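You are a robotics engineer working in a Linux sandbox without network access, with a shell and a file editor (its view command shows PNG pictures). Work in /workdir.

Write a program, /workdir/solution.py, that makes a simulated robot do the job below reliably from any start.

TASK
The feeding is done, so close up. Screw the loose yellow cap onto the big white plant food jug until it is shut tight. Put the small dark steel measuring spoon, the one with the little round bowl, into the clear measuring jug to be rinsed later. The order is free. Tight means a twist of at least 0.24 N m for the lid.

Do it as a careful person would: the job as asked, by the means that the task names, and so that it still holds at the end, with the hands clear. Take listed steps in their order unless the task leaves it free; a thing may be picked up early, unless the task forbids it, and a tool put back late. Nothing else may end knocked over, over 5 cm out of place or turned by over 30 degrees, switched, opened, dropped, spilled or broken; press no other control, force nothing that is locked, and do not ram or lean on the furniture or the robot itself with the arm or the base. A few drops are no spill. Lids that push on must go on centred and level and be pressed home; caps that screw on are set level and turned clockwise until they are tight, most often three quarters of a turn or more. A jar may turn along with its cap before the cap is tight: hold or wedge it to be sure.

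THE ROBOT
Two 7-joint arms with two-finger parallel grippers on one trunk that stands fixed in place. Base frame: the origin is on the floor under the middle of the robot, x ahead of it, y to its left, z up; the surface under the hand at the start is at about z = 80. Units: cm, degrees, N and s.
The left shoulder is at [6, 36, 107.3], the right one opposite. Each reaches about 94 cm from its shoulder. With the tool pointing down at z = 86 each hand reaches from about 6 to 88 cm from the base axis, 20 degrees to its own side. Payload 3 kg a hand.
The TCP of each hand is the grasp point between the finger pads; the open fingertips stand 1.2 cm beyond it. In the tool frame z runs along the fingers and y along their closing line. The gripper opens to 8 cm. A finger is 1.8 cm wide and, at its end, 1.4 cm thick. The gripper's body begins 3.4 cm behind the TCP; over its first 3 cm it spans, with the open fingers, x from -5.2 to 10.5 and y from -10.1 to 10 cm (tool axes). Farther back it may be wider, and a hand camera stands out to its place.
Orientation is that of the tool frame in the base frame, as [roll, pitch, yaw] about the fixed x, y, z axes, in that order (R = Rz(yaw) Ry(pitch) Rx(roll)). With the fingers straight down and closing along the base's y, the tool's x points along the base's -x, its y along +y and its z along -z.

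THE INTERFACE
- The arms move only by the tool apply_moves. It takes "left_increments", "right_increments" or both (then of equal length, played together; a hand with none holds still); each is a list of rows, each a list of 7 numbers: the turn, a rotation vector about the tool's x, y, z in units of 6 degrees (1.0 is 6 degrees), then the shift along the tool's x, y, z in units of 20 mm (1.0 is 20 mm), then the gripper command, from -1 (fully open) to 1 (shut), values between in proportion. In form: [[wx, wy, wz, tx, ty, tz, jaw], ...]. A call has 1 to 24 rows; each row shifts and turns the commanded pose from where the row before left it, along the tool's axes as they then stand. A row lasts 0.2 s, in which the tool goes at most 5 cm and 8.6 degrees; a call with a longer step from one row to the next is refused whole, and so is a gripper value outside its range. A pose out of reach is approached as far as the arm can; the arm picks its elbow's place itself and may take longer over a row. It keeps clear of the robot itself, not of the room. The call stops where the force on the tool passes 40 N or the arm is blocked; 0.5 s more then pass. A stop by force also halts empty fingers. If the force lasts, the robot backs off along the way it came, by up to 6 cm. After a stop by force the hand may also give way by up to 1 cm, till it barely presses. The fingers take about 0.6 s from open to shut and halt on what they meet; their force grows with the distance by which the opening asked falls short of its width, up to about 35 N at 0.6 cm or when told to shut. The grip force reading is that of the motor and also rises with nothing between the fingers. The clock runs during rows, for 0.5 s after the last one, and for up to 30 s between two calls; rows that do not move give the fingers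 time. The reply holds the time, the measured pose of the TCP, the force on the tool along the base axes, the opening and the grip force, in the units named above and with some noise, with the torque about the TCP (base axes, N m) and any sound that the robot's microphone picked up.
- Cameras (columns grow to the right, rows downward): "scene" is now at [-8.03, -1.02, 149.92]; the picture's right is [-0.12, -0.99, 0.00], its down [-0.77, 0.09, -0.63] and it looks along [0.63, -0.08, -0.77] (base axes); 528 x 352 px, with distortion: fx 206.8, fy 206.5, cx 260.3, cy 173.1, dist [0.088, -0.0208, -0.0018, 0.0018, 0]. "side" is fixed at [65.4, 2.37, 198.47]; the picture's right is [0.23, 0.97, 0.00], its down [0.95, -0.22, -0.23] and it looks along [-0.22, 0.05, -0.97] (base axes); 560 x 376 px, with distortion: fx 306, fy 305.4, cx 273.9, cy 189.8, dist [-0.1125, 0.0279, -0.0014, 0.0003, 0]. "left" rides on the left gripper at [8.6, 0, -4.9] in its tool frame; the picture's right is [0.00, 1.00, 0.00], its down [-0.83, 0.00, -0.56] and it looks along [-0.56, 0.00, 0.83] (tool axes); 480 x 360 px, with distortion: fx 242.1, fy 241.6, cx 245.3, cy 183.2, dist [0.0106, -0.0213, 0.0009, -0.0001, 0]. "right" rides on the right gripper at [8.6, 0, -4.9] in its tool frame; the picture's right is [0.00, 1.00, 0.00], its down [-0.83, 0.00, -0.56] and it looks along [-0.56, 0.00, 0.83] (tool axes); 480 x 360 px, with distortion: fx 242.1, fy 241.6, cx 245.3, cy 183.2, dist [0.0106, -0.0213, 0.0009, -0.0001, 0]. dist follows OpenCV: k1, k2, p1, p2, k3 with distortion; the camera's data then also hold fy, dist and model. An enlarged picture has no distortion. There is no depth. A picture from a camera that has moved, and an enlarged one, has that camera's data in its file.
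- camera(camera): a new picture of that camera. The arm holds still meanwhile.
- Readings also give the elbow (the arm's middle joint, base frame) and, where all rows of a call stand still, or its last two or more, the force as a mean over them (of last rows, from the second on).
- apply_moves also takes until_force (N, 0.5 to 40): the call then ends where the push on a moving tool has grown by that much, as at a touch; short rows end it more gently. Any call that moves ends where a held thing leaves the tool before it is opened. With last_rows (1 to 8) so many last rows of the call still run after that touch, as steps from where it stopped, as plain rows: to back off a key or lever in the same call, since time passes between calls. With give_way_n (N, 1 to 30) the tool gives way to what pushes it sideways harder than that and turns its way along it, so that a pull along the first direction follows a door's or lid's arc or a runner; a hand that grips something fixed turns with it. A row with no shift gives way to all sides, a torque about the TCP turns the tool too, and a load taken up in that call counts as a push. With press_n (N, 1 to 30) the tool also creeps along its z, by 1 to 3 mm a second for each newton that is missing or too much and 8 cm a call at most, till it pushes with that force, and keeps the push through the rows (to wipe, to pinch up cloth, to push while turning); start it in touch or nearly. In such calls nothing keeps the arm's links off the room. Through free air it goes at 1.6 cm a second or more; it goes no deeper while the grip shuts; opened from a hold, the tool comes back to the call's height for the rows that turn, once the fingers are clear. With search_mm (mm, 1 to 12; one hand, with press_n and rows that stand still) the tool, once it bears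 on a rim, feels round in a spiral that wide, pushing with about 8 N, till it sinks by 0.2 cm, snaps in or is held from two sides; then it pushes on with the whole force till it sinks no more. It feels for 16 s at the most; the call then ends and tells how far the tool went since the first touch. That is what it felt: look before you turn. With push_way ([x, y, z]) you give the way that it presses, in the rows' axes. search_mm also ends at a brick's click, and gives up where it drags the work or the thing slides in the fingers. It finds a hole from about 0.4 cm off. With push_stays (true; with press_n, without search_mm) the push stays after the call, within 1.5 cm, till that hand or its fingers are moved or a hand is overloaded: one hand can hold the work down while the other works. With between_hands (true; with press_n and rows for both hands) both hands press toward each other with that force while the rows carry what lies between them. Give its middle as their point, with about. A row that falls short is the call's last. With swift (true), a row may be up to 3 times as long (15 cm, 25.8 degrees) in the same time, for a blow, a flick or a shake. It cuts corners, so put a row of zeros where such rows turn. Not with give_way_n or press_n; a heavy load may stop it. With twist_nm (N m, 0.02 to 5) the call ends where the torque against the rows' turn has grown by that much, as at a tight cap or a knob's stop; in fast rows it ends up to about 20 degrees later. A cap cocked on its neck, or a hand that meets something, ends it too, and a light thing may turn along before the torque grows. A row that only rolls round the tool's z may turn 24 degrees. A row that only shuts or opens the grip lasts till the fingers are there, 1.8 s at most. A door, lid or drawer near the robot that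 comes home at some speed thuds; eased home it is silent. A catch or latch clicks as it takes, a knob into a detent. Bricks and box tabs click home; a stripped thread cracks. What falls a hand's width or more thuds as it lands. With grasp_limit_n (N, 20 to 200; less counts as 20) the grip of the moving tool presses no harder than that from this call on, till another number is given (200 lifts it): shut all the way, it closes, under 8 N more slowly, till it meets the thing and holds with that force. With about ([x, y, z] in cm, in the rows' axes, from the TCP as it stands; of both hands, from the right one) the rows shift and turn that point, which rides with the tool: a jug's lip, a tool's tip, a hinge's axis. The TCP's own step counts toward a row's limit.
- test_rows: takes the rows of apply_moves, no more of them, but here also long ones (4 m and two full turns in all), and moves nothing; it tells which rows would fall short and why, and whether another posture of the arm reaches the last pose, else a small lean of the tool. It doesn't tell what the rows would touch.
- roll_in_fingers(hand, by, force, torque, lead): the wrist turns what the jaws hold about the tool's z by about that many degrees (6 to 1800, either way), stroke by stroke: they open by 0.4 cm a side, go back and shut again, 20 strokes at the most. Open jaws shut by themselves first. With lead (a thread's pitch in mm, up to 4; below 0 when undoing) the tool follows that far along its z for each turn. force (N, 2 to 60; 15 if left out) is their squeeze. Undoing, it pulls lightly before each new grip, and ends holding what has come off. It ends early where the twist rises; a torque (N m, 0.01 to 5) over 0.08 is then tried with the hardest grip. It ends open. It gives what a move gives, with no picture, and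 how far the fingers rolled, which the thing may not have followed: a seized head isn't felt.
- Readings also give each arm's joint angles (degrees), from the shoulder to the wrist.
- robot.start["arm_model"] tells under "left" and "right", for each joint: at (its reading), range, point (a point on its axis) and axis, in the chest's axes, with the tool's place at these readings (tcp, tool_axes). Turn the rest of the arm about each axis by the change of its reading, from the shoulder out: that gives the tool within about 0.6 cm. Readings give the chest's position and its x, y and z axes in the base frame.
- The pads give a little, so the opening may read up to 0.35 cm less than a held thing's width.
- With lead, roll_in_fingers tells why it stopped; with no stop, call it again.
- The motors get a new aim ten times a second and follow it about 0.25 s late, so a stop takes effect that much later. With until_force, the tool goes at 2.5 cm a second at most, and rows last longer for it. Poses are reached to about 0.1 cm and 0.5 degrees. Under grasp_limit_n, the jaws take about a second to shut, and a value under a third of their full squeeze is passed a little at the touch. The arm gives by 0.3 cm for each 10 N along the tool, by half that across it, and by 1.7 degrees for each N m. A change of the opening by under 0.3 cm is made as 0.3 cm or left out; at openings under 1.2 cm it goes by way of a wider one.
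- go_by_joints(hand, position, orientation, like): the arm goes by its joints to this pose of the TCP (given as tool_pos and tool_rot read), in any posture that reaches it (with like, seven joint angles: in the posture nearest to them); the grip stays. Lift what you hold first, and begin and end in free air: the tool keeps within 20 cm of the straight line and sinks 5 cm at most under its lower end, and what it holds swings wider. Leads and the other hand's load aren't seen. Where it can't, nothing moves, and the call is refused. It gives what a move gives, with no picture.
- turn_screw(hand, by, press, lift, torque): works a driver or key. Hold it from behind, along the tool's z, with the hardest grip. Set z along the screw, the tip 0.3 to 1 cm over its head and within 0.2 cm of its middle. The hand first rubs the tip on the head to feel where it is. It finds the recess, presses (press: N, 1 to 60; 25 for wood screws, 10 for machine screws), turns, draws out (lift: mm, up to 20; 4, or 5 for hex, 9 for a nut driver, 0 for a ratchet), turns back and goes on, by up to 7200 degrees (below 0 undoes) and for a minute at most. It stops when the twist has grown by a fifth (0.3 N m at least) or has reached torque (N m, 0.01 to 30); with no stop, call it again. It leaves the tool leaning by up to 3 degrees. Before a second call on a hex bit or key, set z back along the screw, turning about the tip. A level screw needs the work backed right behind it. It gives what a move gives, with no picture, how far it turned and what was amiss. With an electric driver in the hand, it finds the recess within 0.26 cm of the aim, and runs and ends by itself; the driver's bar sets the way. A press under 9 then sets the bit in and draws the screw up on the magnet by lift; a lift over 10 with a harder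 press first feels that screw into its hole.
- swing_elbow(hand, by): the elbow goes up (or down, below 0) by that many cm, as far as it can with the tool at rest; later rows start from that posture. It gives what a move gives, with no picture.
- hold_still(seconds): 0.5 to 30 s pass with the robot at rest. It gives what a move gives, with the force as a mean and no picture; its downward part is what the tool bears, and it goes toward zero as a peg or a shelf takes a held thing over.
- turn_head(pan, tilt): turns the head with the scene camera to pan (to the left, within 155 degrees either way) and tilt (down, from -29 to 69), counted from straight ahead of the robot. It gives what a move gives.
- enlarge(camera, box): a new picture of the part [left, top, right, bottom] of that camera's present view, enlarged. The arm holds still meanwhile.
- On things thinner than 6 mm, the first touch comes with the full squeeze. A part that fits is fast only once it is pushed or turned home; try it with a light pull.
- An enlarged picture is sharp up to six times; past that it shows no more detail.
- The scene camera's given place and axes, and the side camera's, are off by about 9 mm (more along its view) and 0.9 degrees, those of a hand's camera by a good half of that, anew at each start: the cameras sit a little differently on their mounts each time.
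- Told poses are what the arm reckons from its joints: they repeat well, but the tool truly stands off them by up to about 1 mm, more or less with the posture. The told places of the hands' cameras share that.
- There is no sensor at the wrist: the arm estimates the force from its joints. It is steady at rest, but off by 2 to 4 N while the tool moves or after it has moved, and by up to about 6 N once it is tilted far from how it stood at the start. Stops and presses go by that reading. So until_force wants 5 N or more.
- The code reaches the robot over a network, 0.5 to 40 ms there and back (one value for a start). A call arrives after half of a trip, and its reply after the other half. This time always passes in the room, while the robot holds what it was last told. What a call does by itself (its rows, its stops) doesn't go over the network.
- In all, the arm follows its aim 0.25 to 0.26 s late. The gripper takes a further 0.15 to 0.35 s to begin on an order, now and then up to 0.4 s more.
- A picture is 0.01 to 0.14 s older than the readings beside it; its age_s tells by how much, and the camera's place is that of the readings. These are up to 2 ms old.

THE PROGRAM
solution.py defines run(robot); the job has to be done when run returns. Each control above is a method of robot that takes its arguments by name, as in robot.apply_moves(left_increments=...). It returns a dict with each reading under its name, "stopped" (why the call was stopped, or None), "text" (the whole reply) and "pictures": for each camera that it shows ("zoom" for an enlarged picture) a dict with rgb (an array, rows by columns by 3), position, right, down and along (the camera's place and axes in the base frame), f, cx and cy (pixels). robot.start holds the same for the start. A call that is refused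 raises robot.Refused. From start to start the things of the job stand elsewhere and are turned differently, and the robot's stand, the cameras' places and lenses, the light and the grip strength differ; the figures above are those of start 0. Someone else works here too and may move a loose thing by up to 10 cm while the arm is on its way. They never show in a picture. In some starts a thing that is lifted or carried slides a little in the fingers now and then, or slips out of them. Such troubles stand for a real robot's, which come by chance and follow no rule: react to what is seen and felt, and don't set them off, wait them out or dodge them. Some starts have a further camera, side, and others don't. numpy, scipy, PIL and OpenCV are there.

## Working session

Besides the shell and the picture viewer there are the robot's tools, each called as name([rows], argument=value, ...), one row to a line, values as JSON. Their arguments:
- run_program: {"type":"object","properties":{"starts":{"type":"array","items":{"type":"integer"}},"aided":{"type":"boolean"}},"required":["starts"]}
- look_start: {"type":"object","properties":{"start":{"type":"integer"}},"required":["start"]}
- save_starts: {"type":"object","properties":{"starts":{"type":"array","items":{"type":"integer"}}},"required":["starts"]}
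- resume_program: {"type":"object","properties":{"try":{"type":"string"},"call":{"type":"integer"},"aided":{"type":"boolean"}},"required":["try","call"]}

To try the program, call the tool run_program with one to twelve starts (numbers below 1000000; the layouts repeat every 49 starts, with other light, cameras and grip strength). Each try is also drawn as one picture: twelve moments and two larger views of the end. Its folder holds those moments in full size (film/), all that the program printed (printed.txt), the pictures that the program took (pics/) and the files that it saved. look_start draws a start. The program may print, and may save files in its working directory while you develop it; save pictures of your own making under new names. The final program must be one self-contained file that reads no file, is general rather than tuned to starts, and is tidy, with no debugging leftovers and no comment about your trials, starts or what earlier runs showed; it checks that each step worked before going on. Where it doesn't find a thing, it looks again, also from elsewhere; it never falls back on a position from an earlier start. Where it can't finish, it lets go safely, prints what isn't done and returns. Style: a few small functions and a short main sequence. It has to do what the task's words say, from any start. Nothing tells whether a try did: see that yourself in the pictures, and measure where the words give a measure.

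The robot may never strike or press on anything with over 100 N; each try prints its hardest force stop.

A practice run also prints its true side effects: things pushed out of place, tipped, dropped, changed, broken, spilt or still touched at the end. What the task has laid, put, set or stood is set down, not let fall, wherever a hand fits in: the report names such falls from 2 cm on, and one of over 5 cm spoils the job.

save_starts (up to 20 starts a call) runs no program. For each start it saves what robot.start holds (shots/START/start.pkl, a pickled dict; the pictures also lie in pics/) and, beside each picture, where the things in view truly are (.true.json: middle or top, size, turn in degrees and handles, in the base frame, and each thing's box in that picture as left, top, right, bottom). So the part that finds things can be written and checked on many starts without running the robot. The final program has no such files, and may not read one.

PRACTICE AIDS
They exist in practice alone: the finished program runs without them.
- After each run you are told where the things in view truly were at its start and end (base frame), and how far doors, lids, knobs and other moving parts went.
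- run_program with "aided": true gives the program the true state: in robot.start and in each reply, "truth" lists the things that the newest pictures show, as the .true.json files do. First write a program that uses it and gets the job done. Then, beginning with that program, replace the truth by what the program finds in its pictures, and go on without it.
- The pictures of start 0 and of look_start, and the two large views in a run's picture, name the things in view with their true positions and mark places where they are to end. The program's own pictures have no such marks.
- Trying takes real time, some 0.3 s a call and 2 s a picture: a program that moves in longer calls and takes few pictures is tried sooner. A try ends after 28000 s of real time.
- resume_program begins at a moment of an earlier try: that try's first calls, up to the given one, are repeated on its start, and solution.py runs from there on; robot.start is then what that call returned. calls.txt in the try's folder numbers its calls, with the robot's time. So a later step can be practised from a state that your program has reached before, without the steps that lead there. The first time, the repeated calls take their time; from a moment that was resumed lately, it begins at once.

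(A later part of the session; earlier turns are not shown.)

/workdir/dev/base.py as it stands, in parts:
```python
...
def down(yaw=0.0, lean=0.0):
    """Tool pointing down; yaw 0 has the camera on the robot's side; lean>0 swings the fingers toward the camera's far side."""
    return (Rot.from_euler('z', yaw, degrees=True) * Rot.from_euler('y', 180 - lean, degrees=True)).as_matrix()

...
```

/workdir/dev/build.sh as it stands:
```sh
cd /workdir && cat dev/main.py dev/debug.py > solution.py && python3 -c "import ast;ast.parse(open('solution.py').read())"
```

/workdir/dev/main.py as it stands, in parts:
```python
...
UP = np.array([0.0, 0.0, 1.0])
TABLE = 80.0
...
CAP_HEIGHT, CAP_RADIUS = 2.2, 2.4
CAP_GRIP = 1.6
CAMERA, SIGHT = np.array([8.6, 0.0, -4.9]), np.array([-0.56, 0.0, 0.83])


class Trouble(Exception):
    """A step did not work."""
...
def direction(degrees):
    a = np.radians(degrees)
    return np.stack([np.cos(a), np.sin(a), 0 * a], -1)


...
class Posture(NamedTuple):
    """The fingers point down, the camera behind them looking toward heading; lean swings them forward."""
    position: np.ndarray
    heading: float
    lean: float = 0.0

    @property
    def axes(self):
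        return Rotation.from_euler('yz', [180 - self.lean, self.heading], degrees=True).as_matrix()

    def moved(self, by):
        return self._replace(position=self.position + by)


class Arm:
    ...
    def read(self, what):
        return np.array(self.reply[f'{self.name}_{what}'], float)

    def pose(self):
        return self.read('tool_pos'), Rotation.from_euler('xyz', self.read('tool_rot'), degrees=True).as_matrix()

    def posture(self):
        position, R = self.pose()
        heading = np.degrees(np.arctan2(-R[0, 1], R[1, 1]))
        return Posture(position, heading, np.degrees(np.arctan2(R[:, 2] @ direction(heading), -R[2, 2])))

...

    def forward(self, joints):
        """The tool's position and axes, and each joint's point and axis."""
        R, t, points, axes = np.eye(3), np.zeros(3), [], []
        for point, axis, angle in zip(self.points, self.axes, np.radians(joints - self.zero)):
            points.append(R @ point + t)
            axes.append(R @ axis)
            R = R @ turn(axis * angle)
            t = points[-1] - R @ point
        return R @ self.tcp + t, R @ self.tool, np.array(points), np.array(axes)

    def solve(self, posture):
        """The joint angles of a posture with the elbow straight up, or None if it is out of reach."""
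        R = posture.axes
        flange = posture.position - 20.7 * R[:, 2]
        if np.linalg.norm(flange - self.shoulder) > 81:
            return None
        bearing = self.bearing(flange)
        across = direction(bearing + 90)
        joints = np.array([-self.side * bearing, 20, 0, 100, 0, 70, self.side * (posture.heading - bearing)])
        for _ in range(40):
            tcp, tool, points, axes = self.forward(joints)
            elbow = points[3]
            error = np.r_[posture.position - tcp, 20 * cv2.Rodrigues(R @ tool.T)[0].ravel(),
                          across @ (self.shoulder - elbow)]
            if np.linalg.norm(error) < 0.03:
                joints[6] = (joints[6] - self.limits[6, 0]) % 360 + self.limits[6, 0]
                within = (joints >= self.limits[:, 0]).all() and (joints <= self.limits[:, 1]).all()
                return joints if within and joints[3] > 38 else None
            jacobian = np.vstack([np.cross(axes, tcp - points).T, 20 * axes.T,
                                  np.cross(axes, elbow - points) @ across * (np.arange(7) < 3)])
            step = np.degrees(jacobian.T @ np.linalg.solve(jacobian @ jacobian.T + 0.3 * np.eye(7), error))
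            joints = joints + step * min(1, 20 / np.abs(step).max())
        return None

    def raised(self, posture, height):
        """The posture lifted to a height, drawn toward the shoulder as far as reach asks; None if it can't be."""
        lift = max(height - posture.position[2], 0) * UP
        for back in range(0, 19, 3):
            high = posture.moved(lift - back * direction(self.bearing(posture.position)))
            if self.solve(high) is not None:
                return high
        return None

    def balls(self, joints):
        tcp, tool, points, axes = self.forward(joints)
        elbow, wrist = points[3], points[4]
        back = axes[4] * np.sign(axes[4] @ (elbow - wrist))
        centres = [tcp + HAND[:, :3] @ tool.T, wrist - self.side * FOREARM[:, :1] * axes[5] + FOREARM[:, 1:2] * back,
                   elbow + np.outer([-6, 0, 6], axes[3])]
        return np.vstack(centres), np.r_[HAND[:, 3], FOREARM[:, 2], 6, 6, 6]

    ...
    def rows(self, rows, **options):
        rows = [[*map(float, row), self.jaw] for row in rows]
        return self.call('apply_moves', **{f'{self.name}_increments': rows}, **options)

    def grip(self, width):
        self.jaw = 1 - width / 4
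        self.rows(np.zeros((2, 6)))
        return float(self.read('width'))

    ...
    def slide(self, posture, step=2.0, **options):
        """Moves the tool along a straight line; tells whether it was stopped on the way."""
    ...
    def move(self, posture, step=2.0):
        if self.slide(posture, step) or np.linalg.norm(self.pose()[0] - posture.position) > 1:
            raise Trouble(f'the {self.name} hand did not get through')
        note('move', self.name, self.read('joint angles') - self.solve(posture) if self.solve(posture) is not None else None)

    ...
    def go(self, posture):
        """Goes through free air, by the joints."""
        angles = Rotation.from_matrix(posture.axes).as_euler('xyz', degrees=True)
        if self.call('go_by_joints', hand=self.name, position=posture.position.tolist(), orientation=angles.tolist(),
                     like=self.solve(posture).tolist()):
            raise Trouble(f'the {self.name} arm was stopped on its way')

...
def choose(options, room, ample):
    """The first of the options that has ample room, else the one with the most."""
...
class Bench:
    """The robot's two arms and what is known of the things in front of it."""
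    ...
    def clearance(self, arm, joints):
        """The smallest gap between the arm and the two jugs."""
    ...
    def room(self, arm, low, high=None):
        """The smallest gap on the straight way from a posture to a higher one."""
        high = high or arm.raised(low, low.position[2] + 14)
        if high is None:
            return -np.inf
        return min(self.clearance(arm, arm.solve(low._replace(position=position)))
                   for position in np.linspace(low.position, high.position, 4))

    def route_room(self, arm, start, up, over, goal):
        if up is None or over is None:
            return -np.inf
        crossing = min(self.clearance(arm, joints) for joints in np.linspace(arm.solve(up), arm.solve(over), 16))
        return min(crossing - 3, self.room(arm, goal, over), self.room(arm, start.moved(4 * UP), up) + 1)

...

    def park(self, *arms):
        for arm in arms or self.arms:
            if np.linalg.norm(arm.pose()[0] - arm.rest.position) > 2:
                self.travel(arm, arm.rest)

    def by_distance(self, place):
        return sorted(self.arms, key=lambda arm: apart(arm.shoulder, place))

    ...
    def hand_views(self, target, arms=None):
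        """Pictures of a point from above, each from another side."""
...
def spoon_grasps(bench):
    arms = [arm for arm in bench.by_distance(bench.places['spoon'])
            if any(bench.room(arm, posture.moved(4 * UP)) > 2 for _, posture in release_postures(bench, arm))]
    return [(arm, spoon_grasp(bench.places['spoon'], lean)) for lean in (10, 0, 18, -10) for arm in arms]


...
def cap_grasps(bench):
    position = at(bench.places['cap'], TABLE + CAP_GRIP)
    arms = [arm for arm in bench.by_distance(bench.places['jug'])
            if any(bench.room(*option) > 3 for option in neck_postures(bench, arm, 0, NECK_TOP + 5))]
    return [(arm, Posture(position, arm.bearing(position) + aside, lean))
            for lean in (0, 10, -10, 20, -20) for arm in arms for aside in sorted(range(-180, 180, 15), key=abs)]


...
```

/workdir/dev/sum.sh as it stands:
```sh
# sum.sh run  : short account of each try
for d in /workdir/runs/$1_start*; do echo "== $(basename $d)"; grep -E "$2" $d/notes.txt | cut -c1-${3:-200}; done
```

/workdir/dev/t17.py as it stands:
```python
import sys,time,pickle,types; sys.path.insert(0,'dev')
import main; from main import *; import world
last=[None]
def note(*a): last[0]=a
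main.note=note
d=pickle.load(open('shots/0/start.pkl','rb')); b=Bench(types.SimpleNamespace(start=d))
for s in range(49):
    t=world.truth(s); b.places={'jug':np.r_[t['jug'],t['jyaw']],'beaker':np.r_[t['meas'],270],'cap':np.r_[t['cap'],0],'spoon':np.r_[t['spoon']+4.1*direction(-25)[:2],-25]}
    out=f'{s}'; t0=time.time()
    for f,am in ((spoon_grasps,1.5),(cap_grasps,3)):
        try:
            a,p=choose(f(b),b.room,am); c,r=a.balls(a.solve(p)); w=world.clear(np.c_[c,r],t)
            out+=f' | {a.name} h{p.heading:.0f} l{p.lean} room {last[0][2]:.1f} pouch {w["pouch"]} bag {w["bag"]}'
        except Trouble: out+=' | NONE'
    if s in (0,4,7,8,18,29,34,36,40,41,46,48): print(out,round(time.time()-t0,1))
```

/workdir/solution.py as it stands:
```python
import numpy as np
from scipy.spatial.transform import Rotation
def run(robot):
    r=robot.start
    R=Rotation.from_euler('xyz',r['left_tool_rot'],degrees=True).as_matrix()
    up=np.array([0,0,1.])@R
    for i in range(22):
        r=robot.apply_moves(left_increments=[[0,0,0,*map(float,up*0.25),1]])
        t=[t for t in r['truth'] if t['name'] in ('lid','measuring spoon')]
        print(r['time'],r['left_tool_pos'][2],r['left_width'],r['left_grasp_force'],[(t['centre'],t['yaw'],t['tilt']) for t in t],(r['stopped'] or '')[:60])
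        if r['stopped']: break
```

```bash
cd /workdir && python3 - <<'E'
s=open('dev/main.py').read()
def rep(a,b):
    global s
    assert s.count(a)==1,a
    s=s.replace(a,b)
a=s.index("    def raised("); b=s.index("    def balls(")
s=s[:a]+'''    def raised(self, posture, height):
        """The posture lifted to a height, and drawn toward the shoulder as far as reach asks."""
        high = posture.moved(max(height - posture.position[2], 0) * UP)
        for _ in range(8):
            if np.linalg.norm(high.flange - self.shoulder) > REACH:
                high = high.moved(-3 * direction(self.bearing(high.flange)))
        return high

'''+s[b:]
rep('''        R = posture.axes
        flange = posture.position - 20.7 * R[:, 2]
        if np.linalg.norm(flange - self.shoulder) > 81:
            return None
        bearing = self.bearing(flange)
''','''        if np.linalg.norm(posture.flange - self.shoulder) > REACH + 3:
            return None
        R, bearing = posture.axes, self.bearing(posture.flange)
''')
rep('''    def moved(self, by):''','''    @property
    def flange(self):
        return self.position - 20.7 * self.axes[:, 2]

    def moved(self, by):''')
rep("CAP_GRIP = 1.6\n","CAP_GRIP = 1.6\nREACH = 78\n")
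rep('''        if high is None:
            return -np.inf
        return min(self''','''        return min(self''')
a=s.index("    def route_room("); b=s.index("    def park(")
s=s[:a]+'''    def route_room(self, arm, up, over, goal):
        start, end = arm.solve(up), arm.solve(over)
        if end is None:
            return -np.inf
        start = arm.read('joint angles') if start is None else start
        crossing = min(self.clearance(arm, joints) for joints in np.linspace(start, end, 16))
        return min(crossing - 3, self.room(arm, goal, over))

    def travel(self, arm, goal):
        """Rises, crosses over by the joints as low as is safe, and comes down."""
        for other in self.arms:
            if other is not arm and goal is not arm.rest:
                self.park(other)
        start = arm.posture()
        routes = [(arm, arm.raised(start, height), arm.raised(goal, height), goal)
                  for height in TABLE + np.array([26, 32, 38, 44, 50])]
        _, up, over, _ = choose(routes, self.route_room, 1.5)
        if np.linalg.norm(up.position - start.position) > 0.5:
            arm.move(up, 3)
        arm.go(over)
        if np.linalg.norm(over.position - goal.position) > 0.5:
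            arm.move(goal)

'''+s[b:]
open('dev/main.py','w').write(s)
E
python3 - <<'E'
import sys,pickle,types; sys.path.insert(0,'/workdir/dev')
import main; from main import *
d=pickle.load(open('/workdir/shots/0/start.pkl','rb')); b=Bench(types.SimpleNamespace(start=d)); a=b.arms[0]
for lean in (-50,-26,0,20):
  for z in (82,107,125):
    best=None
    for x in np.arange(40,110,.5):
        p=Posture(np.array([x,36,z]),0,lean)
        if a.solve(p) is not None: best=(x,round(np.linalg.norm(p.flange-a.shoulder),1),a.solve(p).round())
    print(lean,z,best)
E
cat > dev/probe.py <<'E'


def note(*a): pass
np.set_printoptions(precision=2, suppress=True, linewidth=200)


def run(robot):
    bench = Bench(robot)
    out = open('notes.txt', 'w')
    bench.park()
    robot.turn_head(pan=0, tilt=48)
    T = {t['name']: t for t in robot.camera(camera='scene')['truth']}
    def update(arm, held):
        for t in arm.reply['truth']:
            old = T.get(t['name'])
            if old and t['name'] != held and 'centre' in t and np.abs(np.subtract(old['centre'], t['centre'])).max() > 0.5:
                print(' MOVED', arm.reply['time'], t['name'], old['centre'], t['centre'], t.get('yaw'), t.get('tilt'), 'tcp', arm.pose()[0], file=out)
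            T[t['name']] = t
    bench.places['jug'] = np.r_[T['plant food jug']['centre'][:2], T['plant food jug']['yaw']]
    bench.places['beaker'] = np.r_[np.add(T['measuring jug']['centre'][:2], [0, 1.5]), 270]
    for name in ['lid'] * 4 + ['measuring spoon'] * 3:
        try:
            for _ in range(2):
                t = T[name]
                if name == 'lid':
                    if 20 < t['tilt'] < 160 or t['centre'][2] < 80: raise Trouble('on its side or off')
                    bench.places['cap'] = np.r_[t['centre'][:2], 0]
                    arm, grasp = choose(cap_grasps(bench), bench.room, 3)
                else:
                    bench.places['spoon'] = np.r_[(t['centre'] + 4.1 * direction(t['yaw']))[:2], t['yaw']]
                    arm, grasp = choose(spoon_grasps(bench), bench.room, 1.5)
                arm.grip(8 if name == 'lid' else 4)
                if np.linalg.norm(arm.pose()[0] - grasp.position) > 9: bench.travel(arm, grasp.moved(6 * UP))
                update(arm, None)
                if T[name]['centre'] == t['centre']: break
            arm.move(grasp.moved(0.05 * UP), 1); update(arm, None)
            arm.grip(0); update(arm, name)
            t0 = arm.reply['time']
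            def offset():
                p, R = arm.pose(); return (T[name]['centre'] - p) @ R
            o, tilt = offset(), T[name]['tilt']
            print('pick', name, t0, o, file=out)
            for h in (2, 4, 6, 9, 13, 18, 24, 18, 12, 6, 0.5):
                stop = arm.slide(grasp.moved(h * UP), 1.5); update(arm, name)
                if stop or np.abs(offset() - o).max() > 0.15 or abs(T[name]['tilt'] - tilt) > 2:
                    print('  ', 'LOST' if stop else 'SLID', f"after {arm.reply['time'] - t0:.1f} s at h {arm.pose()[0][2] - grasp.position[2]:.1f}", offset() - o, 'tilt', T[name]['tilt'], arm.read('width'), file=out)
                    o, tilt = offset(), T[name]['tilt']
                if stop: break
            arm.grip(8 if name == 'lid' else 4); arm.rows(np.zeros((5, 6))); update(arm, name)
            if stop: print('   lies', T[name]['centre'], T[name]['yaw'], T[name]['tilt'], file=out)
            arm.move(arm.posture().moved(6 * UP))
        except (Trouble, robot.Refused) as e:
            print('trouble', e, file=out)
    out.close()
E
cat dev/main.py dev/probe.py | python3 -c "
import sys; s=sys.stdin.read(); a=s.index('def run(robot):'); b=s.index('def note(*a)'); print(s[:a]+s[b:])" > solution.py; python3 dev/t17.py
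```

```text
-50 82 (np.float64(67.0), np.float64(77.8), array([  0.,  72.,  -0.,  41.,   0., 117.,   0.]))
-50 107 (np.float64(64.5), np.float64(75.5), array([  0.,  52.,  -0.,  40.,   0., 138.,   0.]))
-50 125 (np.float64(56.5), np.float64(73.2), array([  0.,  36.,  -0.,  40.,   0., 154.,   0.]))
-26 82 (np.float64(76.0), np.float64(79.4), array([ 0., 69., -0., 43.,  0., 94.,  0.]))
-26 107 (np.float64(72.5), np.float64(77.8), array([  0.,  48.,  -0.,  43.,   0., 115.,   0.]))
-26 125 (np.float64(64.0), np.float64(76.3), array([  0.,  34.,  -0.,  39.,   0., 132.,   0.]))
0 82 (np.float64(86.0), np.float64(80.1), array([ 0., 71., -0., 41.,  0., 68.,  0.]))
0 107 (np.float64(83.0), np.float64(79.7), array([ 0., 50., -0., 43.,  0., 87.,  0.]))
0 125 (np.float64(75.0), np.float64(79.0), array([  0.,  35.,  -0.,  41.,   0., 104.,   0.]))
20 82 (np.float64(92.0), np.float64(79.1), array([ 0., 74., -0., 43.,  0., 43.,  0.]))
20 107 (np.float64(91.0), np.float64(80.2), array([ 0., 55., -0., 39.,  0., 65.,  0.]))
20 125 (np.float64(84.0), np.float64(80.1), array([ 0., 39., -0., 41.,  0., 80.,  0.]))
0 | left h-25 l10 room 2.1 pouch 0.5 bag 14.8 | right h218 l20 room 1.8 pouch 20.1 bag 18.4 1.0
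4 | right h-25 l0 room 3.7 pouch 0.2 bag 28.1 | left h-54 l20 room 1.4 pouch 27.2 bag 12.4 1.1
7 | left h-25 l10 room 2.1 pouch 0.5 bag 17.6 | left h-62 l10 room 2.7 pouch 25.2 bag 19.3 1.1
8 | right h-25 l0 room 3.0 pouch 0.2 bag 27.3 | NONE 0.7
18 | left h-25 l10 room 1.8 pouch 0.5 bag 0.5 | left h-114 l20 room 2.5 pouch 20.7 bag 15.0 1.1
29 | left h-25 l10 room 2.2 pouch 0.5 bag 8.3 | left h-68 l10 room 2.6 pouch 24.4 bag 17.9 1.0
34 | left h-25 l10 room 2.1 pouch 0.5 bag 17.6 | left h-77 l0 room 3.2 pouch 22.7 bag 19.1 0.1
36 | left h-25 l10 room 2.1 pouch 0.5 bag 15.1 | right h144 l20 room 3.2 pouch 18.5 bag 22.9 0.7
40 | left h-25 l0 room 2.0 pouch 0.2 bag 13.5 | right h-21 l10 room 3.1 pouch 26.9 bag 19.0 0.3
41 | right h-25 l10 room 1.5 pouch 0.5 bag 28.1 | left h-47 l0 room 4.3 pouch 25.6 bag 17.8 0.1
46 | right h-25 l0 room 1.1 pouch 0.2 bag 28.5 | left h-76 l20 room 2.4 pouch 24.0 bag 16.9 1.0
48 | right h-25 l-10 room 1.8 pouch -0.5 bag 29.6 | right h-2 l20 room 3.7 pouch 26.3 bag 19.0 0.5
```

run_program(starts=[64,59,7,65,66,68,69,70,72,73,74,76], aided=true)

```text
start 64: the program crashed; ended at 7 s after 4 calls; force stops 0; side effects: none; picture: runs/020_start64/film.png
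truly, at the start (base frame, cm): plant food jug middle [51.9, -6.0, 93.4], turned 64.0 degrees; measuring spoon middle [81.0, 10.6, 80.4], turned -25.0 degrees; measuring jug middle [62.1, 26.5, 87.3], turned -90.0 degrees
truly, at the end (base frame, cm): plant food jug middle [51.9, -6.0, 93.4], turned 64.0 degrees; measuring spoon middle [81.0, 10.6, 80.4], turned -25.0 degrees; measuring jug middle [62.1, 26.5, 87.3], turned -90.0 degrees; grow bag rim middle [42.9, 63.6, 99.3]
Traceback (most recent call last):
  File "solution.py", line 705, in run
    t = T[name]
        ~^^^^^^
KeyError: 'lid'

start 59: the program crashed; ended at 6 s after 4 calls; force stops 0; side effects: none; picture: runs/020_start59/film.png
truly, at the start (base frame, cm): plant food jug middle [42.1, -8.8, 93.4], turned 151.0 degrees; measuring spoon middle [76.0, 5.6, 80.4], turned -25.0 degrees; measuring jug middle [57.1, 21.5, 87.3], turned -90.0 degrees
truly, at the end (base frame, cm): plant food jug middle [42.1, -8.8, 93.4], turned 151.0 degrees; measuring spoon middle [76.0, 5.6, 80.4], turned -25.0 degrees; measuring jug middle [57.1, 21.5, 87.3], turned -90.0 degrees; grow bag rim middle [37.9, 58.6, 99.3]
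Traceback (most recent call last):
  File "solution.py", line 705, in run
    t = T[name]
        ~^^^^^^
KeyError: 'lid'

start 7: the program crashed; ended at 7 s after 4 calls; force stops 0; side effects: none; picture: runs/020_start7/film.png
truly, at the start (base frame, cm): plant food jug middle [43.2, 0.3, 93.4], turned -27.0 degrees; measuring spoon middle [76.0, 10.6, 80.4], turned -25.0 degrees; measuring jug middle [57.1, 26.5, 87.3], turned -90.0 degrees
truly, at the end (base frame, cm): plant food jug middle [43.2, 0.3, 93.4], turned -27.0 degrees; measuring spoon middle [76.0, 10.6, 80.4], turned -25.0 degrees; measuring jug middle [57.1, 26.5, 87.3], turned -90.0 degrees; grow bag rim middle [37.9, 63.6, 99.3]
Traceback (most recent call last):
  File "solution.py", line 705, in run
    t = T[name]
        ~^^^^^^
KeyError: 'lid'

start 65: the program crashed; ended at 6 s after 4 calls; force stops 0; side effects: none; picture: runs/020_start65/film.png
truly, at the start (base frame, cm): plant food jug middle [43.3, -17.2, 93.4], turned 122.0 degrees; measuring spoon middle [76.0, 5.6, 80.4], turned -25.0 degrees; measuring jug middle [57.1, 21.5, 87.3], turned -90.0 degrees
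truly, at the end (base frame, cm): plant food jug middle [43.3, -17.2, 93.4], turned 122.0 degrees; measuring spoon middle [76.0, 5.6, 80.4], turned -25.0 degrees; measuring jug middle [57.1, 21.5, 87.3], turned -90.0 degrees; grow bag rim middle [37.9, 58.6, 99.3]
Traceback (most recent call last):
  File "solution.py", line 705, in run
    t = T[name]
        ~^^^^^^
KeyError: 'lid'

start 66: the program crashed; ended at 7 s after 4 calls; force stops 0; side effects: none; picture: runs/020_start66/film.png
truly, at the start (base frame, cm): plant food jug middle [44.6, -22.7, 93.4], turned -174.0 degrees; measuring spoon middle [76.0, 0.6, 80.4], turned -25.0 degrees; measuring jug middle [57.1, 16.5, 87.3], turned -90.0 degrees; pouch top middle [76.9, -15.8, 92.7]
truly, at the end (base frame, cm): plant food jug middle [44.6, -22.7, 93.4], turned -174.0 degrees; measuring spoon middle [76.0, 0.6, 80.4], turned -25.0 degrees; measuring jug middle [57.1, 16.5, 87.3], turned -90.0 degrees; grow bag rim middle [37.9, 53.6, 99.3]
Traceback (most recent call last):
  File "solution.py", line 705, in run
    t = T[name]
        ~^^^^^^
KeyError: 'lid'

start 68: the program crashed; ended at 6 s after 4 calls; force stops 0; side effects: none; picture: runs/020_start68/film.png
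truly, at the start (base frame, cm): plant food jug middle [49.7, -10.7, 93.4], turned 121.0 degrees; measuring spoon middle [81.0, 10.6, 80.4], turned -25.0 degrees; measuring jug middle [62.1, 26.5, 87.3], turned -90.0 degrees
truly, at the end (base frame, cm): plant food jug middle [49.7, -10.7, 93.4], turned 121.0 degrees; measuring spoon middle [81.0, 10.6, 80.4], turned -25.0 degrees; measuring jug middle [62.1, 26.5, 87.3], turned -90.0 degrees; grow bag rim middle [42.9, 63.6, 99.3]
Traceback (most recent call last):
  File "solution.py", line 705, in run
    t = T[name]
        ~^^^^^^
KeyError: 'lid'

start 69: the program crashed; ended at 6 s after 4 calls; force stops 0; side effects: none; picture: runs/020_start69/film.png
truly, at the start (base frame, cm): plant food jug middle [47.6, -12.0, 93.4], turned 78.0 degrees; measuring spoon middle [76.0, 10.6, 80.4], turned -25.0 degrees; measuring jug middle [57.1, 26.5, 87.3], turned -90.0 degrees; sack top middle [95.4, -19.5, 113.2]
truly, at the end (base frame, cm): plant food jug middle [47.6, -12.0, 93.4], turned 78.0 degrees; measuring spoon middle [76.0, 10.6, 80.4], turned -25.0 degrees; measuring jug middle [57.1, 26.5, 87.3], turned -90.0 degrees; grow bag rim middle [37.9, 63.6, 99.3]
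Traceback (most recent call last):
  File "solution.py", line 705, in run
    t = T[name]
        ~^^^^^^
KeyError: 'lid'

start 70: the program crashed; ended at 6 s after 4 calls; force stops 0; side effects: none; picture: runs/020_start70/film.png
truly, at the start (base frame, cm): plant food jug middle [44.8, -14.4, 93.4], turned 152.0 degrees; measuring spoon middle [81.0, 0.6, 80.4], turned -25.0 degrees; measuring jug middle [62.1, 16.5, 87.3], turned -90.0 degrees; grow bag rim middle [42.9, 53.6, 99.3]
truly, at the end (base frame, cm): plant food jug middle [44.8, -14.4, 93.4], turned 152.0 degrees; measuring spoon middle [81.0, 0.6, 80.4], turned -25.0 degrees; measuring jug middle [62.1, 16.5, 87.3], turned -90.0 degrees; grow bag rim middle [42.9, 53.6, 99.3]
Traceback (most recent call last):
  File "solution.py", line 705, in run
    t = T[name]
        ~^^^^^^
KeyError: 'lid'

start 72: the program crashed; ended at 6 s after 4 calls; force stops 0; side effects: none; picture: runs/020_start72/film.png
truly, at the start (base frame, cm): plant food jug middle [30.5, -7.5, 93.4], turned 148.0 degrees; measuring spoon middle [76.0, 10.6, 80.4], turned -25.0 degrees; measuring jug middle [57.1, 26.5, 87.3], turned -90.0 degrees
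truly, at the end (base frame, cm): plant food jug middle [30.5, -7.5, 93.4], turned 148.0 degrees; measuring spoon middle [76.0, 10.6, 80.4], turned -25.0 degrees; measuring jug middle [57.1, 26.5, 87.3], turned -90.0 degrees; grow bag rim middle [37.9, 63.6, 99.3]
Traceback (most recent call last):
  File "solution.py", line 705, in run
    t = T[name]
        ~^^^^^^
KeyError: 'lid'

start 73: the program crashed; ended at 7 s after 4 calls; force stops 0; side effects: none; picture: runs/020_start73/film.png
truly, at the start (base frame, cm): plant food jug middle [37.9, -23.6, 93.4], turned 33.0 degrees; measuring spoon middle [76.0, 0.6, 80.4], turned -25.0 degrees; measuring jug middle [57.1, 16.5, 87.3], turned -90.0 degrees; pouch top middle [76.9, -15.7, 92.7]
truly, at the end (base frame, cm): plant food jug middle [37.9, -23.6, 93.4], turned 33.0 degrees; measuring spoon middle [76.0, 0.6, 80.4], turned -25.0 degrees; measuring jug middle [57.1, 16.5, 87.3], turned -90.0 degrees; grow bag rim middle [37.9, 53.6, 99.3]
Traceback (most recent call last):
  File "solution.py", line 705, in run
    t = T[name]
        ~^^^^^^
KeyError: 'lid'

start 74: the program crashed; ended at 6 s after 4 calls; force stops 0; side effects: none; picture: runs/020_start74/film.png
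truly, at the start (base frame, cm): plant food jug middle [34.5, -13.9, 93.4], turned 107.0 degrees; measuring spoon middle [76.0, 5.6, 80.4], turned -25.0 degrees; measuring jug middle [57.1, 21.5, 87.3], turned -90.0 degrees
truly, at the end (base frame, cm): plant food jug middle [34.5, -13.9, 93.4], turned 107.0 degrees; measuring spoon middle [76.0, 5.6, 80.4], turned -25.0 degrees; measuring jug middle [57.1, 21.5, 87.3], turned -90.0 degrees; grow bag rim middle [37.9, 58.6, 99.3]
Traceback (most recent call last):
  File "solution.py", line 705, in run
    t = T[name]
        ~^^^^^^
KeyError: 'lid'

start 76: the program crashed; ended at 7 s after 4 calls; force stops 0; side effects: none; picture: runs/020_start76/film.png
truly, at the start (base frame, cm): plant food jug middle [37.8, -22.8, 93.4], turned -93.0 degrees; measuring spoon middle [76.0, 5.6, 80.4], turned -25.0 degrees; measuring jug middle [57.1, 21.5, 87.3], turned -90.0 degrees; sack top middle [95.4, -24.5, 113.2]; pouch top middle [76.9, -10.8, 92.7]
truly, at the end (base frame, cm): plant food jug middle [37.8, -22.8, 93.4], turned -93.0 degrees; measuring spoon middle [76.0, 5.6, 80.4], turned -25.0 degrees; measuring jug middle [57.1, 21.5, 87.3], turned -90.0 degrees; grow bag rim middle [37.9, 58.6, 99.3]
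Traceback (most recent call last):
  File "solution.py", line 705, in run
    t = T[name]
        ~^^^^^^
KeyError: 'lid'
```

```bash
cd /workdir && python3 - <<'E'
s=open('dev/main.py').read()
def rep(a,b):
    global s
    assert s.count(a)==1,a
    s=s.replace(a,b)
rep("REACH = 78\n","REACH = 70\n")
rep("np.linalg.norm(high.flange - self.shoulder) > REACH:","self.stretch(high) > REACH:")
rep("np.linalg.norm(posture.flange - self.shoulder) > REACH + 3:","self.stretch(posture) > REACH + 2:")
rep('''    def forward(self, joints):''','''    def stretch(self, posture):
        """How far the wrist is from the shoulder."""
        out = np.cross(posture.axes[:, 2], direction(self.bearing(posture.flange) + 90))
        return np.linalg.norm(posture.flange - 8.8 * out / np.linalg.norm(out) - self.shoulder)

    def forward(self, joints):''')
open('dev/main.py','w').write(s)
p=open('dev/probe.py').read()
p=p.replace("    for name in ['lid']","""    m = np.array(T['measuring jug']['centre'])
    for t in next(bench.hand_views(m + [-17, -11.5, -6])) and bench.robot.camera(camera=bench.by_distance(m + [-17, -11.5, -6])[0].name)['truth']: T[t['name']] = t
    for name in ['lid']""")
p=p.replace("            arm.grip(0); update(arm, name)","            robot.camera(camera=arm.name); arm.grip(0); update(arm, name)")
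open('dev/probe.py','w').write(p)
E
python3 - <<'E'
import sys,pickle,types; sys.path.insert(0,'/workdir/dev')
import main; from main import *
d=pickle.load(open('/workdir/shots/0/start.pkl','rb')); b=Bench(types.SimpleNamespace(start=d)); a=b.arms[0]
for lean,hd in ((-50,0),(-26,0),(0,0),(20,0),(-48,-70),(20,90)):
  for z in (82,125):
    best=None
    for x in np.arange(40,110,.5):
        p=Posture(np.array([x,36,z]),hd,lean)
        if a.solve(p) is not None: best=(x,round(a.stretch(p),1),a.solve(p).round())
    print(lean,z,best)
E
cat > dev/buildp.sh <<'E'
cd /workdir; cat dev/main.py $1 | python3 -c "
import sys; s=sys.stdin.read(); a=s.index('def run(robot):'); b=s.index('def note(*a)'); print(s[:a]+s[b:])" > solution.py
E
sh dev/buildp.sh dev/probe.py
```

```text
-50 82 (np.float64(67.0), np.float64(71.4), array([  0.,  72.,  -0.,  41.,   0., 117.,   0.]))
-50 125 (np.float64(56.5), np.float64(71.5), array([  0.,  36.,  -0.,  40.,   0., 154.,   0.]))
-26 82 (np.float64(76.0), np.float64(71.2), array([ 0., 69., -0., 43.,  0., 94.,  0.]))
-26 125 (np.float64(64.0), np.float64(71.5), array([  0.,  34.,  -0.,  39.,   0., 132.,   0.]))
0 82 (np.float64(86.0), np.float64(71.3), array([ 0., 71., -0., 41.,  0., 68.,  0.]))
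0 125 (np.float64(75.0), np.float64(71.4), array([  0.,  35.,  -0.,  41.,   0., 104.,   0.]))
20 82 (np.float64(92.0), np.float64(71.2), array([ 0., 74., -0., 43.,  0., 43.,  0.]))
20 125 (np.float64(84.0), np.float64(71.4), array([ 0., 39., -0., 41.,  0., 80.,  0.]))
-48 82 (np.float64(78.0), np.float64(71.3), array([ 10.,  72.,   1.,  43., -41.,  94., -51.]))
-48 125 (np.float64(69.0), np.float64(71.9), array([  8.,  34.,  12.,  50., -51., 121., -68.]))
20 82 (np.float64(85.5), np.float64(71.2), array([  6.,  71.,  -5.,  43., -17.,  69., 101.]))
20 125 (np.float64(75.5), np.float64(71.7), array([  4.,  37.,   5.,  39., -24., 106.,  92.]))
```

run_program(starts=[64,59], aided=true)

```text
start 64: the program ran to its end; ended at 182 s after 136 calls; force stops 0; side effects: none; picture: runs/021_start64/film.png
truly, at the start (base frame, cm): plant food jug middle [51.9, -6.0, 93.4], turned 64.0 degrees; measuring spoon middle [81.0, 10.6, 80.4], turned -25.0 degrees; measuring jug middle [62.1, 26.5, 87.3], turned -90.0 degrees
truly, at the end (base frame, cm):

start 59: the program ran to its end; ended at 155 s after 119 calls; force stops 0; side effects: none; picture: runs/021_start59/film.png
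truly, at the start (base frame, cm): plant food jug middle [42.1, -8.8, 93.4], turned 151.0 degrees; measuring spoon middle [76.0, 5.6, 80.4], turned -25.0 degrees; measuring jug middle [57.1, 21.5, 87.3], turned -90.0 degrees
truly, at the end (base frame, cm): plant food jug middle [42.1, -8.8, 93.4], turned 151.0 degrees; measuring spoon middle [74.7, 6.4, 80.4], turned -27.0 degrees; measuring jug middle [57.1, 21.5, 87.3], turned -90.0 degrees; bark crumb middle [68.6, 9.4, 80.1], turned -55.0 degrees; mycorrhizae pouch middle [70.9, -7.2, 85.4], turned -121.0 degrees; pouch top middle [76.9, -10.8, 92.7]; lid middle [37.9, 7.8, 81.1], turned -84.0 degrees; worm castings sack middle [89.3, -22.1, 90.5], turned -125.0 degrees; full water bottle middle [108.3, 8.0, 96.3], turned -87.0 degrees; planted grow bag middle [102.3, 37.2, 96.4], turned -90.0 degrees; part-used water bottle middle [110.2, -9.0, 96.3], turned -122.0 degrees; large plant saucer middle [102.5, 37.1, 81.2], turned -90.0 degrees; bottle cap middle [108.3, 8.0, 112.1], turned -87.0 degrees
```

```bash
cd /workdir; sh dev/sum.sh 021 .
```

```text
== 021_start59
pick lid 17.9 [0.03 0.01 0.55]
   LOST after 13.5 s at h 2.5 [-0.03 -0.07  2.46] tilt 0 0.38
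   lies [40.0, 10.0, 81.1] -73.0 0
pick lid 40.9 [0.16 0.02 0.54]
pick lid 63.9 [ 0.08 -0.02  0.57]
   LOST after 5.1 s at h 13.0 [-0.57 -3.62 12.93] tilt 0 3.7
   lies [37.4, 7.7, 81.1] -80.0 0
pick lid 82.9 [-0.13  0.01  0.6 ]
pick measuring spoon 111.8 [-3.66  0.06  1.76]
   LOST after 2.2 s at h 4.0 [1.78 0.05 3.64] tilt 10 0.0
   lies [75.1, 6.2, 80.4] -29.0 10
pick measuring spoon 127.4 [-3.66  0.    1.72]
   LOST after 1.2 s at h 2.0 [ 0.76 -0.1   1.92] tilt 10 0.0
   lies [74.7, 6.3, 80.4] -29.0 10
pick measuring spoon 137.3 [-3.65  0.06  1.82]
 MOVED 143.5 bottle cap [108.3, 8.0, 112.1] [110.2, -9.0, 112.1] -122.0 0 tcp [71.31  8.24 99.5 ]
 MOVED 144.8 bottle cap [110.2, -9.0, 112.1] [108.3, 8.0, 112.1] -87.0 0 tcp [ 71.27   8.15 105.46]
 MOVED 144.8 bottle cap [108.3, 8.0, 112.1] [110.2, -9.0, 112.1] -122.0 0 tcp [ 71.27   8.15 105.46]
 MOVED 146.4 bottle cap [110.2, -9.0, 112.1] [108.3, 8.0, 112.1] -87.0 0 tcp [71.29  8.19 99.47]
 MOVED 146.4 bottle cap [108.3, 8.0, 112.1] [110.2, -9.0, 112.1] -122.0 0 tcp [71.29  8.19 99.47]
 MOVED 147.9 bottle cap [110.2, -9.0, 112.1] [108.3, 8.0, 112.1] -87.0 0 tcp [71.26  8.17 93.41]
== 021_start64
pick lid 22.4 [-0.04  0.    0.6 ]
   LOST after 9.7 s at h 17.9 [-3.94  0.88 16.23] tilt 169 3.72
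   lies [47.4, 21.3, 81.1] 111.0 180
pick lid 45.5 [0.01 0.01 0.56]
   LOST after 5.1 s at h 13.0 [-1.47  9.4  12.3 ] tilt 178 1.9
   lies [40.6, 28.0, 81.1] 108.0 180
pick lid 64.3 [-0.01 -0.02  0.53]
pick lid 87.2 [-0.02  0.02  0.55]
pick measuring spoon 120.5 [-3.64  0.01  1.8 ]
   SLID after 1.0 s at h 2.0 [ 0.32 -0.03  1.9 ] tilt 10 1.85
   SLID after 1.9 s at h 4.0 [0.34 0.01 1.95] tilt 10 1.85
   SLID after 2.8 s at h 6.0 [0.34 0.04 2.01] tilt 10 1.85
   SLID after 3.8 s at h 9.0 [ 0.49 -0.05  2.89] tilt 10 1.85
   SLID after 4.9 s at h 13.0 [0.75 0.11 3.93] tilt 10 1.85
   SLID after 6.2 s at h 18.0 [ 0.95 -0.2   4.93] tilt 10 1.85
   SLID after 7.8 s at h 24.1 [ -3.19   0.12 -17.6 ] tilt 10 1.85
   SLID after 9.3 s at h 18.0 [-1.14 -0.01 -5.96] tilt 10 1.85
   SLID after 10.8 s at h 12.0 [-0.9   0.03 -6.  ] tilt 10 1.85
   SLID after 12.2 s at h 6.0 [-1.03  0.05 -5.85] tilt 10 1.82
   SLID after 13.5 s at h 0.5 [-1.05 -0.23 -5.46] tilt 10 1.77
pick measuring spoon 142.3 [ -7.77   0.03 -21.88]
   SLID after 0.9 s at h 1.9 [ 0.19 -0.1   1.86] tilt 10 1.77
   SLID after 1.9 s at h 4.1 [0.46 0.09 2.09] tilt 10 1.77
   SLID after 2.8 s at h 6.0 [ 0.36 -0.02  1.9 ] tilt 10 1.77
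   SLID after 3.9 s at h 8.9 [ 0.48 -0.01  2.89] tilt 10 1.72
   SLID after 5.1 s at h 13.0 [0.75 0.02 4.02] tilt 10 1.72
   SLID after 6.4 s at h 18.0 [ 0.82 -0.05  4.96] tilt 10 1.66
   SLID after 7.7 s at h 24.0 [-0.11 -0.03  6.15] tilt 6 1.66
   SLID after 9.1 s at h 18.0 [-0.89  0.13 -5.88] tilt 6 1.66
   SLID after 10.6 s at h 12.0 [-1.22 -0.15 -5.91] tilt 6 1.59
   SLID after 12.1 s at h 6.0 [-0.86 -0.07 -5.91] tilt 6 1.59
   SLID after 13.5 s at h 0.5 [-1.    0.15 -5.44] tilt 6 1.59
pick measuring spoon 164.3 [ -7.87   0.1  -21.74]
   SLID after 0.9 s at h 2.0 [ 0.57 -0.13  1.87] tilt 6 1.77
   SLID after 1.9 s at h 3.9 [ 0.1  -0.04  1.95] tilt 6 1.77
   SLID after 2.8 s at h 6.1 [0.43 0.16 2.11] tilt 6 1.77
   SLID after 3.7 s at h 8.9 [0.5  0.02 2.77] tilt 6 1.77
   SLID after 4.9 s at h 13.1 [ 0.76 -0.26  4.06] tilt 6 1.77
   SLID after 6.2 s at h 18.0 [ 1.44  0.12 10.84] tilt 10 1.77
   SLID after 10.6 s at h 12.0 [-1.06  0.08 -5.95] tilt 10 1.77
   SLID after 12.1 s at h 6.0 [-1.18 -0.03 -5.97] tilt 10 1.72
   SLID after 13.5 s at h 0.5 [-0.95  0.09 -5.34] tilt 10 1.72
```

```bash
cd /workdir && python3 - <<'E'
p=open('dev/probe.py').read()
p=p.replace("['lid'] * 4 + ['measuring spoon'] * 3","['lid'] * 3 + ['measuring spoon'] * 2")
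p=p.replace("if old and t['name'] != held and","if old and t['name'] not in (held, 'bottle cap') and")
p=p.replace("if stop or np.abs(offset() - o).max() > 0.15 or abs(T[name]['tilt'] - tilt) > 2:","if stop or name in [t['name'] for t in arm.reply['truth']] and (np.abs(offset() - o).max() > 0.2 or abs(T[name]['tilt'] - tilt) > 2):")
p=p.replace("    out.close()","    bench.park(); robot.camera(camera='scene'); out.close()")
p=p.replace("            arm.move(arm.posture().moved(6 * UP))","            arm.move(arm.posture().moved(6 * UP)); T.update({t['name']: t for t in robot.camera(camera=arm.name)['truth']})")
open('dev/probe.py','w').write(p)
E
sh dev/buildp.sh dev/probe.py
```

```text
(no output)
```

run_program(starts=[65,66,68,69,70,72,73,74,76,77,79,80], aided=true)

```text
start 65: the program ran to its end; ended at 126 s after 97 calls; force stops 0; side effects: none; picture: runs/022_start65/film.png
truly, at the start (base frame, cm): plant food jug middle [43.3, -17.2, 93.4], turned 122.0 degrees; measuring spoon middle [76.0, 5.6, 80.4], turned -25.0 degrees; measuring jug middle [57.1, 21.5, 87.3], turned -90.0 degrees
truly, at the end (base frame, cm): plant food jug middle [43.3, -17.2, 93.4], turned 122.0 degrees; measuring spoon middle [75.7, 5.8, 80.4], turned -25.0 degrees; measuring jug middle [57.1, 21.5, 87.3], turned -90.0 degrees; grow bag rim middle [37.9, 58.6, 99.3]

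start 66: the program ran to its end; ended at 123 s after 99 calls; force stops 0; side effects: bark crumb was pushed out of place; picture: runs/022_start66/film.png
truly, at the start (base frame, cm): plant food jug middle [44.6, -22.7, 93.4], turned -174.0 degrees; measuring spoon middle [76.0, 0.6, 80.4], turned -25.0 degrees; measuring jug middle [57.1, 16.5, 87.3], turned -90.0 degrees; pouch top middle [76.9, -15.8, 92.7]
truly, at the end (base frame, cm): plant food jug middle [44.6, -22.7, 93.4], turned -174.0 degrees; measuring spoon middle [73.4, 2.0, 80.4], turned -36.0 degrees; measuring jug middle [57.1, 16.5, 87.3], turned -90.0 degrees; grow bag rim middle [37.9, 53.6, 99.3]

start 68: the program ran to its end; ended at 141 s after 112 calls; force stops 0; side effects: none; picture: runs/022_start68/film.png
truly, at the start (base frame, cm): plant food jug middle [49.7, -10.7, 93.4], turned 121.0 degrees; measuring spoon middle [81.0, 10.6, 80.4], turned -25.0 degrees; measuring jug middle [62.1, 26.5, 87.3], turned -90.0 degrees
truly, at the end (base frame, cm): plant food jug middle [49.7, -10.7, 93.4], turned 121.0 degrees; measuring spoon middle [80.9, 10.7, 80.4], turned -26.0 degrees; measuring jug middle [62.1, 26.5, 87.3], turned -90.0 degrees; grow bag rim middle [42.9, 63.6, 99.3]

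start 69: the program ran to its end; ended at 142 s after 112 calls; force stops 0; side effects: none; picture: runs/022_start69/film.png
truly, at the start (base frame, cm): plant food jug middle [47.6, -12.0, 93.4], turned 78.0 degrees; measuring spoon middle [76.0, 10.6, 80.4], turned -25.0 degrees; measuring jug middle [57.1, 26.5, 87.3], turned -90.0 degrees; sack top middle [95.4, -19.5, 113.2]
truly, at the end (base frame, cm): plant food jug middle [47.6, -12.0, 93.4], turned 78.0 degrees; measuring spoon middle [75.9, 10.7, 80.4], turned -26.0 degrees; measuring jug middle [57.1, 26.5, 87.3], turned -90.0 degrees; grow bag rim middle [37.9, 63.6, 99.3]

start 70: the program ran to its end; ended at 139 s after 110 calls; force stops 0; side effects: none; picture: runs/022_start70/film.png
truly, at the start (base frame, cm): plant food jug middle [44.8, -14.4, 93.4], turned 152.0 degrees; measuring spoon middle [81.0, 0.6, 80.4], turned -25.0 degrees; measuring jug middle [62.1, 16.5, 87.3], turned -90.0 degrees; grow bag rim middle [42.9, 53.6, 99.3]
truly, at the end (base frame, cm): plant food jug middle [44.8, -14.4, 93.4], turned 152.0 degrees; measuring spoon middle [81.0, 0.6, 80.4], turned -25.0 degrees; measuring jug middle [62.1, 16.5, 87.3], turned -90.0 degrees; grow bag rim middle [42.9, 53.6, 99.3]

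start 72: the program ran to its end; ended at 141 s after 112 calls; force stops 0; side effects: none; picture: runs/022_start72/film.png
truly, at the start (base frame, cm): plant food jug middle [30.5, -7.5, 93.4], turned 148.0 degrees; measuring spoon middle [76.0, 10.6, 80.4], turned -25.0 degrees; measuring jug middle [57.1, 26.5, 87.3], turned -90.0 degrees
truly, at the end (base frame, cm): plant food jug middle [30.5, -7.5, 93.4], turned 148.0 degrees; measuring spoon middle [75.7, 10.6, 80.4], turned -25.0 degrees; measuring jug middle [57.1, 26.5, 87.3], turned -90.0 degrees; grow bag rim middle [37.9, 63.6, 99.3]

start 73: the program ran to its end; ended at 140 s after 111 calls; force stops 0; side effects: none; picture: runs/022_start73/film.png
truly, at the start (base frame, cm): plant food jug middle [37.9, -23.6, 93.4], turned 33.0 degrees; measuring spoon middle [76.0, 0.6, 80.4], turned -25.0 degrees; measuring jug middle [57.1, 16.5, 87.3], turned -90.0 degrees; pouch top middle [76.9, -15.7, 92.7]
truly, at the end (base frame, cm): plant food jug middle [37.9, -23.6, 93.4], turned 33.0 degrees; measuring spoon middle [75.9, 0.7, 80.4], turned -24.0 degrees; measuring jug middle [57.1, 16.5, 87.3], turned -90.0 degrees; grow bag rim middle [37.9, 53.6, 99.3]

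start 74: the program ran to its end; ended at 127 s after 103 calls; force stops 0; side effects: none; picture: runs/022_start74/film.png
truly, at the start (base frame, cm): plant food jug middle [34.5, -13.9, 93.4], turned 107.0 degrees; measuring spoon middle [76.0, 5.6, 80.4], turned -25.0 degrees; measuring jug middle [57.1, 21.5, 87.3], turned -90.0 degrees
truly, at the end (base frame, cm): plant food jug middle [34.5, -13.9, 93.4], turned 107.0 degrees; measuring spoon middle [73.0, 6.4, 80.4], turned -12.0 degrees; measuring jug middle [57.1, 21.5, 87.3], turned -90.0 degrees; grow bag rim middle [37.9, 58.6, 99.3]

start 76: the program ran to its end; ended at 128 s after 99 calls; force stops 0; side effects: none; picture: runs/022_start76/film.png
truly, at the start (base frame, cm): plant food jug middle [37.8, -22.8, 93.4], turned -93.0 degrees; measuring spoon middle [76.0, 5.6, 80.4], turned -25.0 degrees; measuring jug middle [57.1, 21.5, 87.3], turned -90.0 degrees; sack top middle [95.4, -24.5, 113.2]; pouch top middle [76.9, -10.8, 92.7]
truly, at the end (base frame, cm): plant food jug middle [37.8, -22.8, 93.4], turned -93.0 degrees; measuring spoon middle [76.2, 5.5, 80.4], turned -25.0 degrees; measuring jug middle [57.1, 21.5, 87.3], turned -90.0 degrees; grow bag rim middle [37.9, 58.6, 99.3]

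start 77: the program ran to its end; ended at 144 s after 112 calls; force stops 0; side effects: none; picture: runs/022_start77/film.png
truly, at the start (base frame, cm): plant food jug middle [45.5, -10.0, 93.4], turned 22.0 degrees; measuring spoon middle [76.0, 5.6, 80.4], turned -25.0 degrees; measuring jug middle [57.1, 21.5, 87.3], turned -90.0 degrees; sack top middle [95.4, -24.5, 113.2]; pouch top middle [76.9, -10.8, 92.7]
truly, at the end (base frame, cm): plant food jug middle [45.5, -10.0, 93.4], turned 22.0 degrees; measuring spoon middle [75.9, 5.8, 80.4], turned -22.0 degrees; measuring jug middle [57.1, 21.5, 87.3], turned -90.0 degrees; grow bag rim middle [37.9, 58.6, 99.3]

start 79: the program ran to its end; ended at 130 s after 101 calls; force stops 0; side effects: none; picture: runs/022_start79/film.png
truly, at the start (base frame, cm): plant food jug middle [31.5, -24.6, 93.4], turned -33.0 degrees; measuring spoon middle [76.0, 5.6, 80.4], turned -25.0 degrees; measuring jug middle [57.1, 21.5, 87.3], turned -90.0 degrees; pouch top middle [76.9, -10.8, 92.7]; sack top middle [95.4, -24.5, 113.2]
truly, at the end (base frame, cm): plant food jug middle [31.5, -24.6, 93.4], turned -33.0 degrees; measuring spoon middle [76.2, 5.5, 80.4], turned -25.0 degrees; measuring jug middle [57.1, 21.5, 87.3], turned -90.0 degrees; grow bag rim middle [37.9, 58.6, 99.3]

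start 80: the program ran to its end; ended at 142 s after 111 calls; force stops 0; side effects: none; picture: runs/022_start80/film.png
truly, at the start (base frame, cm): plant food jug middle [48.7, -26.0, 93.4], turned 75.0 degrees; measuring spoon middle [76.0, 5.6, 80.4], turned -25.0 degrees; measuring jug middle [57.1, 21.5, 87.3], turned -90.0 degrees; sack top middle [95.4, -24.5, 113.2]
truly, at the end (base frame, cm): plant food jug middle [48.7, -26.0, 93.4], turned 75.0 degrees; measuring spoon middle [76.3, 5.7, 80.4], turned -24.0 degrees; measuring jug middle [57.1, 21.5, 87.3], turned -90.0 degrees; grow bag rim middle [37.9, 58.6, 99.3]
```

```bash
cd /workdir; sh dev/sum.sh 022 "LOST|SLID|MOVED|lies|trouble" 150
```

```text
== 022_start65
   LOST after 7.8 s at h 24.0 [-2.23  1.66 22.78] tilt 30 3.75
   lies [40.5, 15.4, 81.1] -118.0 0
   LOST after 1.1 s at h 2.0 [0.67 0.05 1.93] tilt 10 0.0
   lies [75.6, 5.8, 80.4] -25.0 10
== 022_start66
   SLID after 4.9 s at h 13.0 [-0.04  0.06  9.92] tilt 2 3.96
   LOST after 5.3 s at h 13.2 [ 8.13 -2.93  2.07] tilt 147 1.66
   lies [34.6, 0.1, 81.1] -11.0 180
 MOVED 114.4 bark crumb [68.6, 4.4, 80.1] [69.6, 1.6, 80.5] 4.0 76 tcp [72.33  2.28 90.33]
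   LOST after 4.0 s at h 8.9 [3.95 0.01 7.73] tilt 3 0.0
 MOVED 117.5 bark crumb [69.6, 1.6, 80.5] [68.7, -8.5, 80.1] -17.0 73 tcp [72.34  2.27 90.33]
   lies [73.4, 2.0, 80.4] -36.0 10
== 022_start68
== 022_start69
== 022_start70
== 022_start72
== 022_start73
== 022_start74
   LOST after 4.0 s at h 9.0 [ 4.28 -0.57  8.24] tilt 9 0.0
   lies [73.0, 6.4, 80.4] -12.0 10
== 022_start76
   LOST after 10.5 s at h 12.6 [ 0.44 -0.88 12.25] tilt 5 0.16
   lies [40.5, 9.5, 81.1] -100.0 0
   LOST after 9.1 s at h 18.0 [12.14 -1.14 17.32] tilt 169 3.64
   lies [34.6, -1.1, 81.1] 62.0 180
   LOST after 1.1 s at h 2.0 [0.53 0.18 1.75] tilt 10 0.0
   lies [75.8, 5.7, 80.4] -25.0 10
   SLID after 12.1 s at h 6.0 [-0.47  0.03  0.07] tilt 7 1.76
== 022_start77
== 022_start79
   LOST after 3.9 s at h 9.0 [-2.82  6.24  8.89] tilt 3 3.74
   lies [36.5, 15.5, 81.1] -110.0 0
   LOST after 4.0 s at h 9.1 [-1.07 -1.88  8.97] tilt 2 3.4
   lies [38.5, 14.8, 81.1] -115.0 0
   SLID after 6.2 s at h 18.0 [-0.27 -0.04 -0.02] tilt 9 1.84
   SLID after 13.3 s at h 0.6 [-0.21  0.06  0.16] tilt 8 1.8
== 022_start80
   LOST after 9.0 s at h 18.0 [-3.4   9.85 17.66] tilt 173 3.76
   lies [34.0, 18.3, 81.1] 161.0 180
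   SLID after 11.5 s at h 6.0 [ 0.2  -0.06 -0.01] tilt 180 4.64
   SLID after 9.1 s at h 18.1 [-0.23  0.03  0.13] tilt 8 1.82
```

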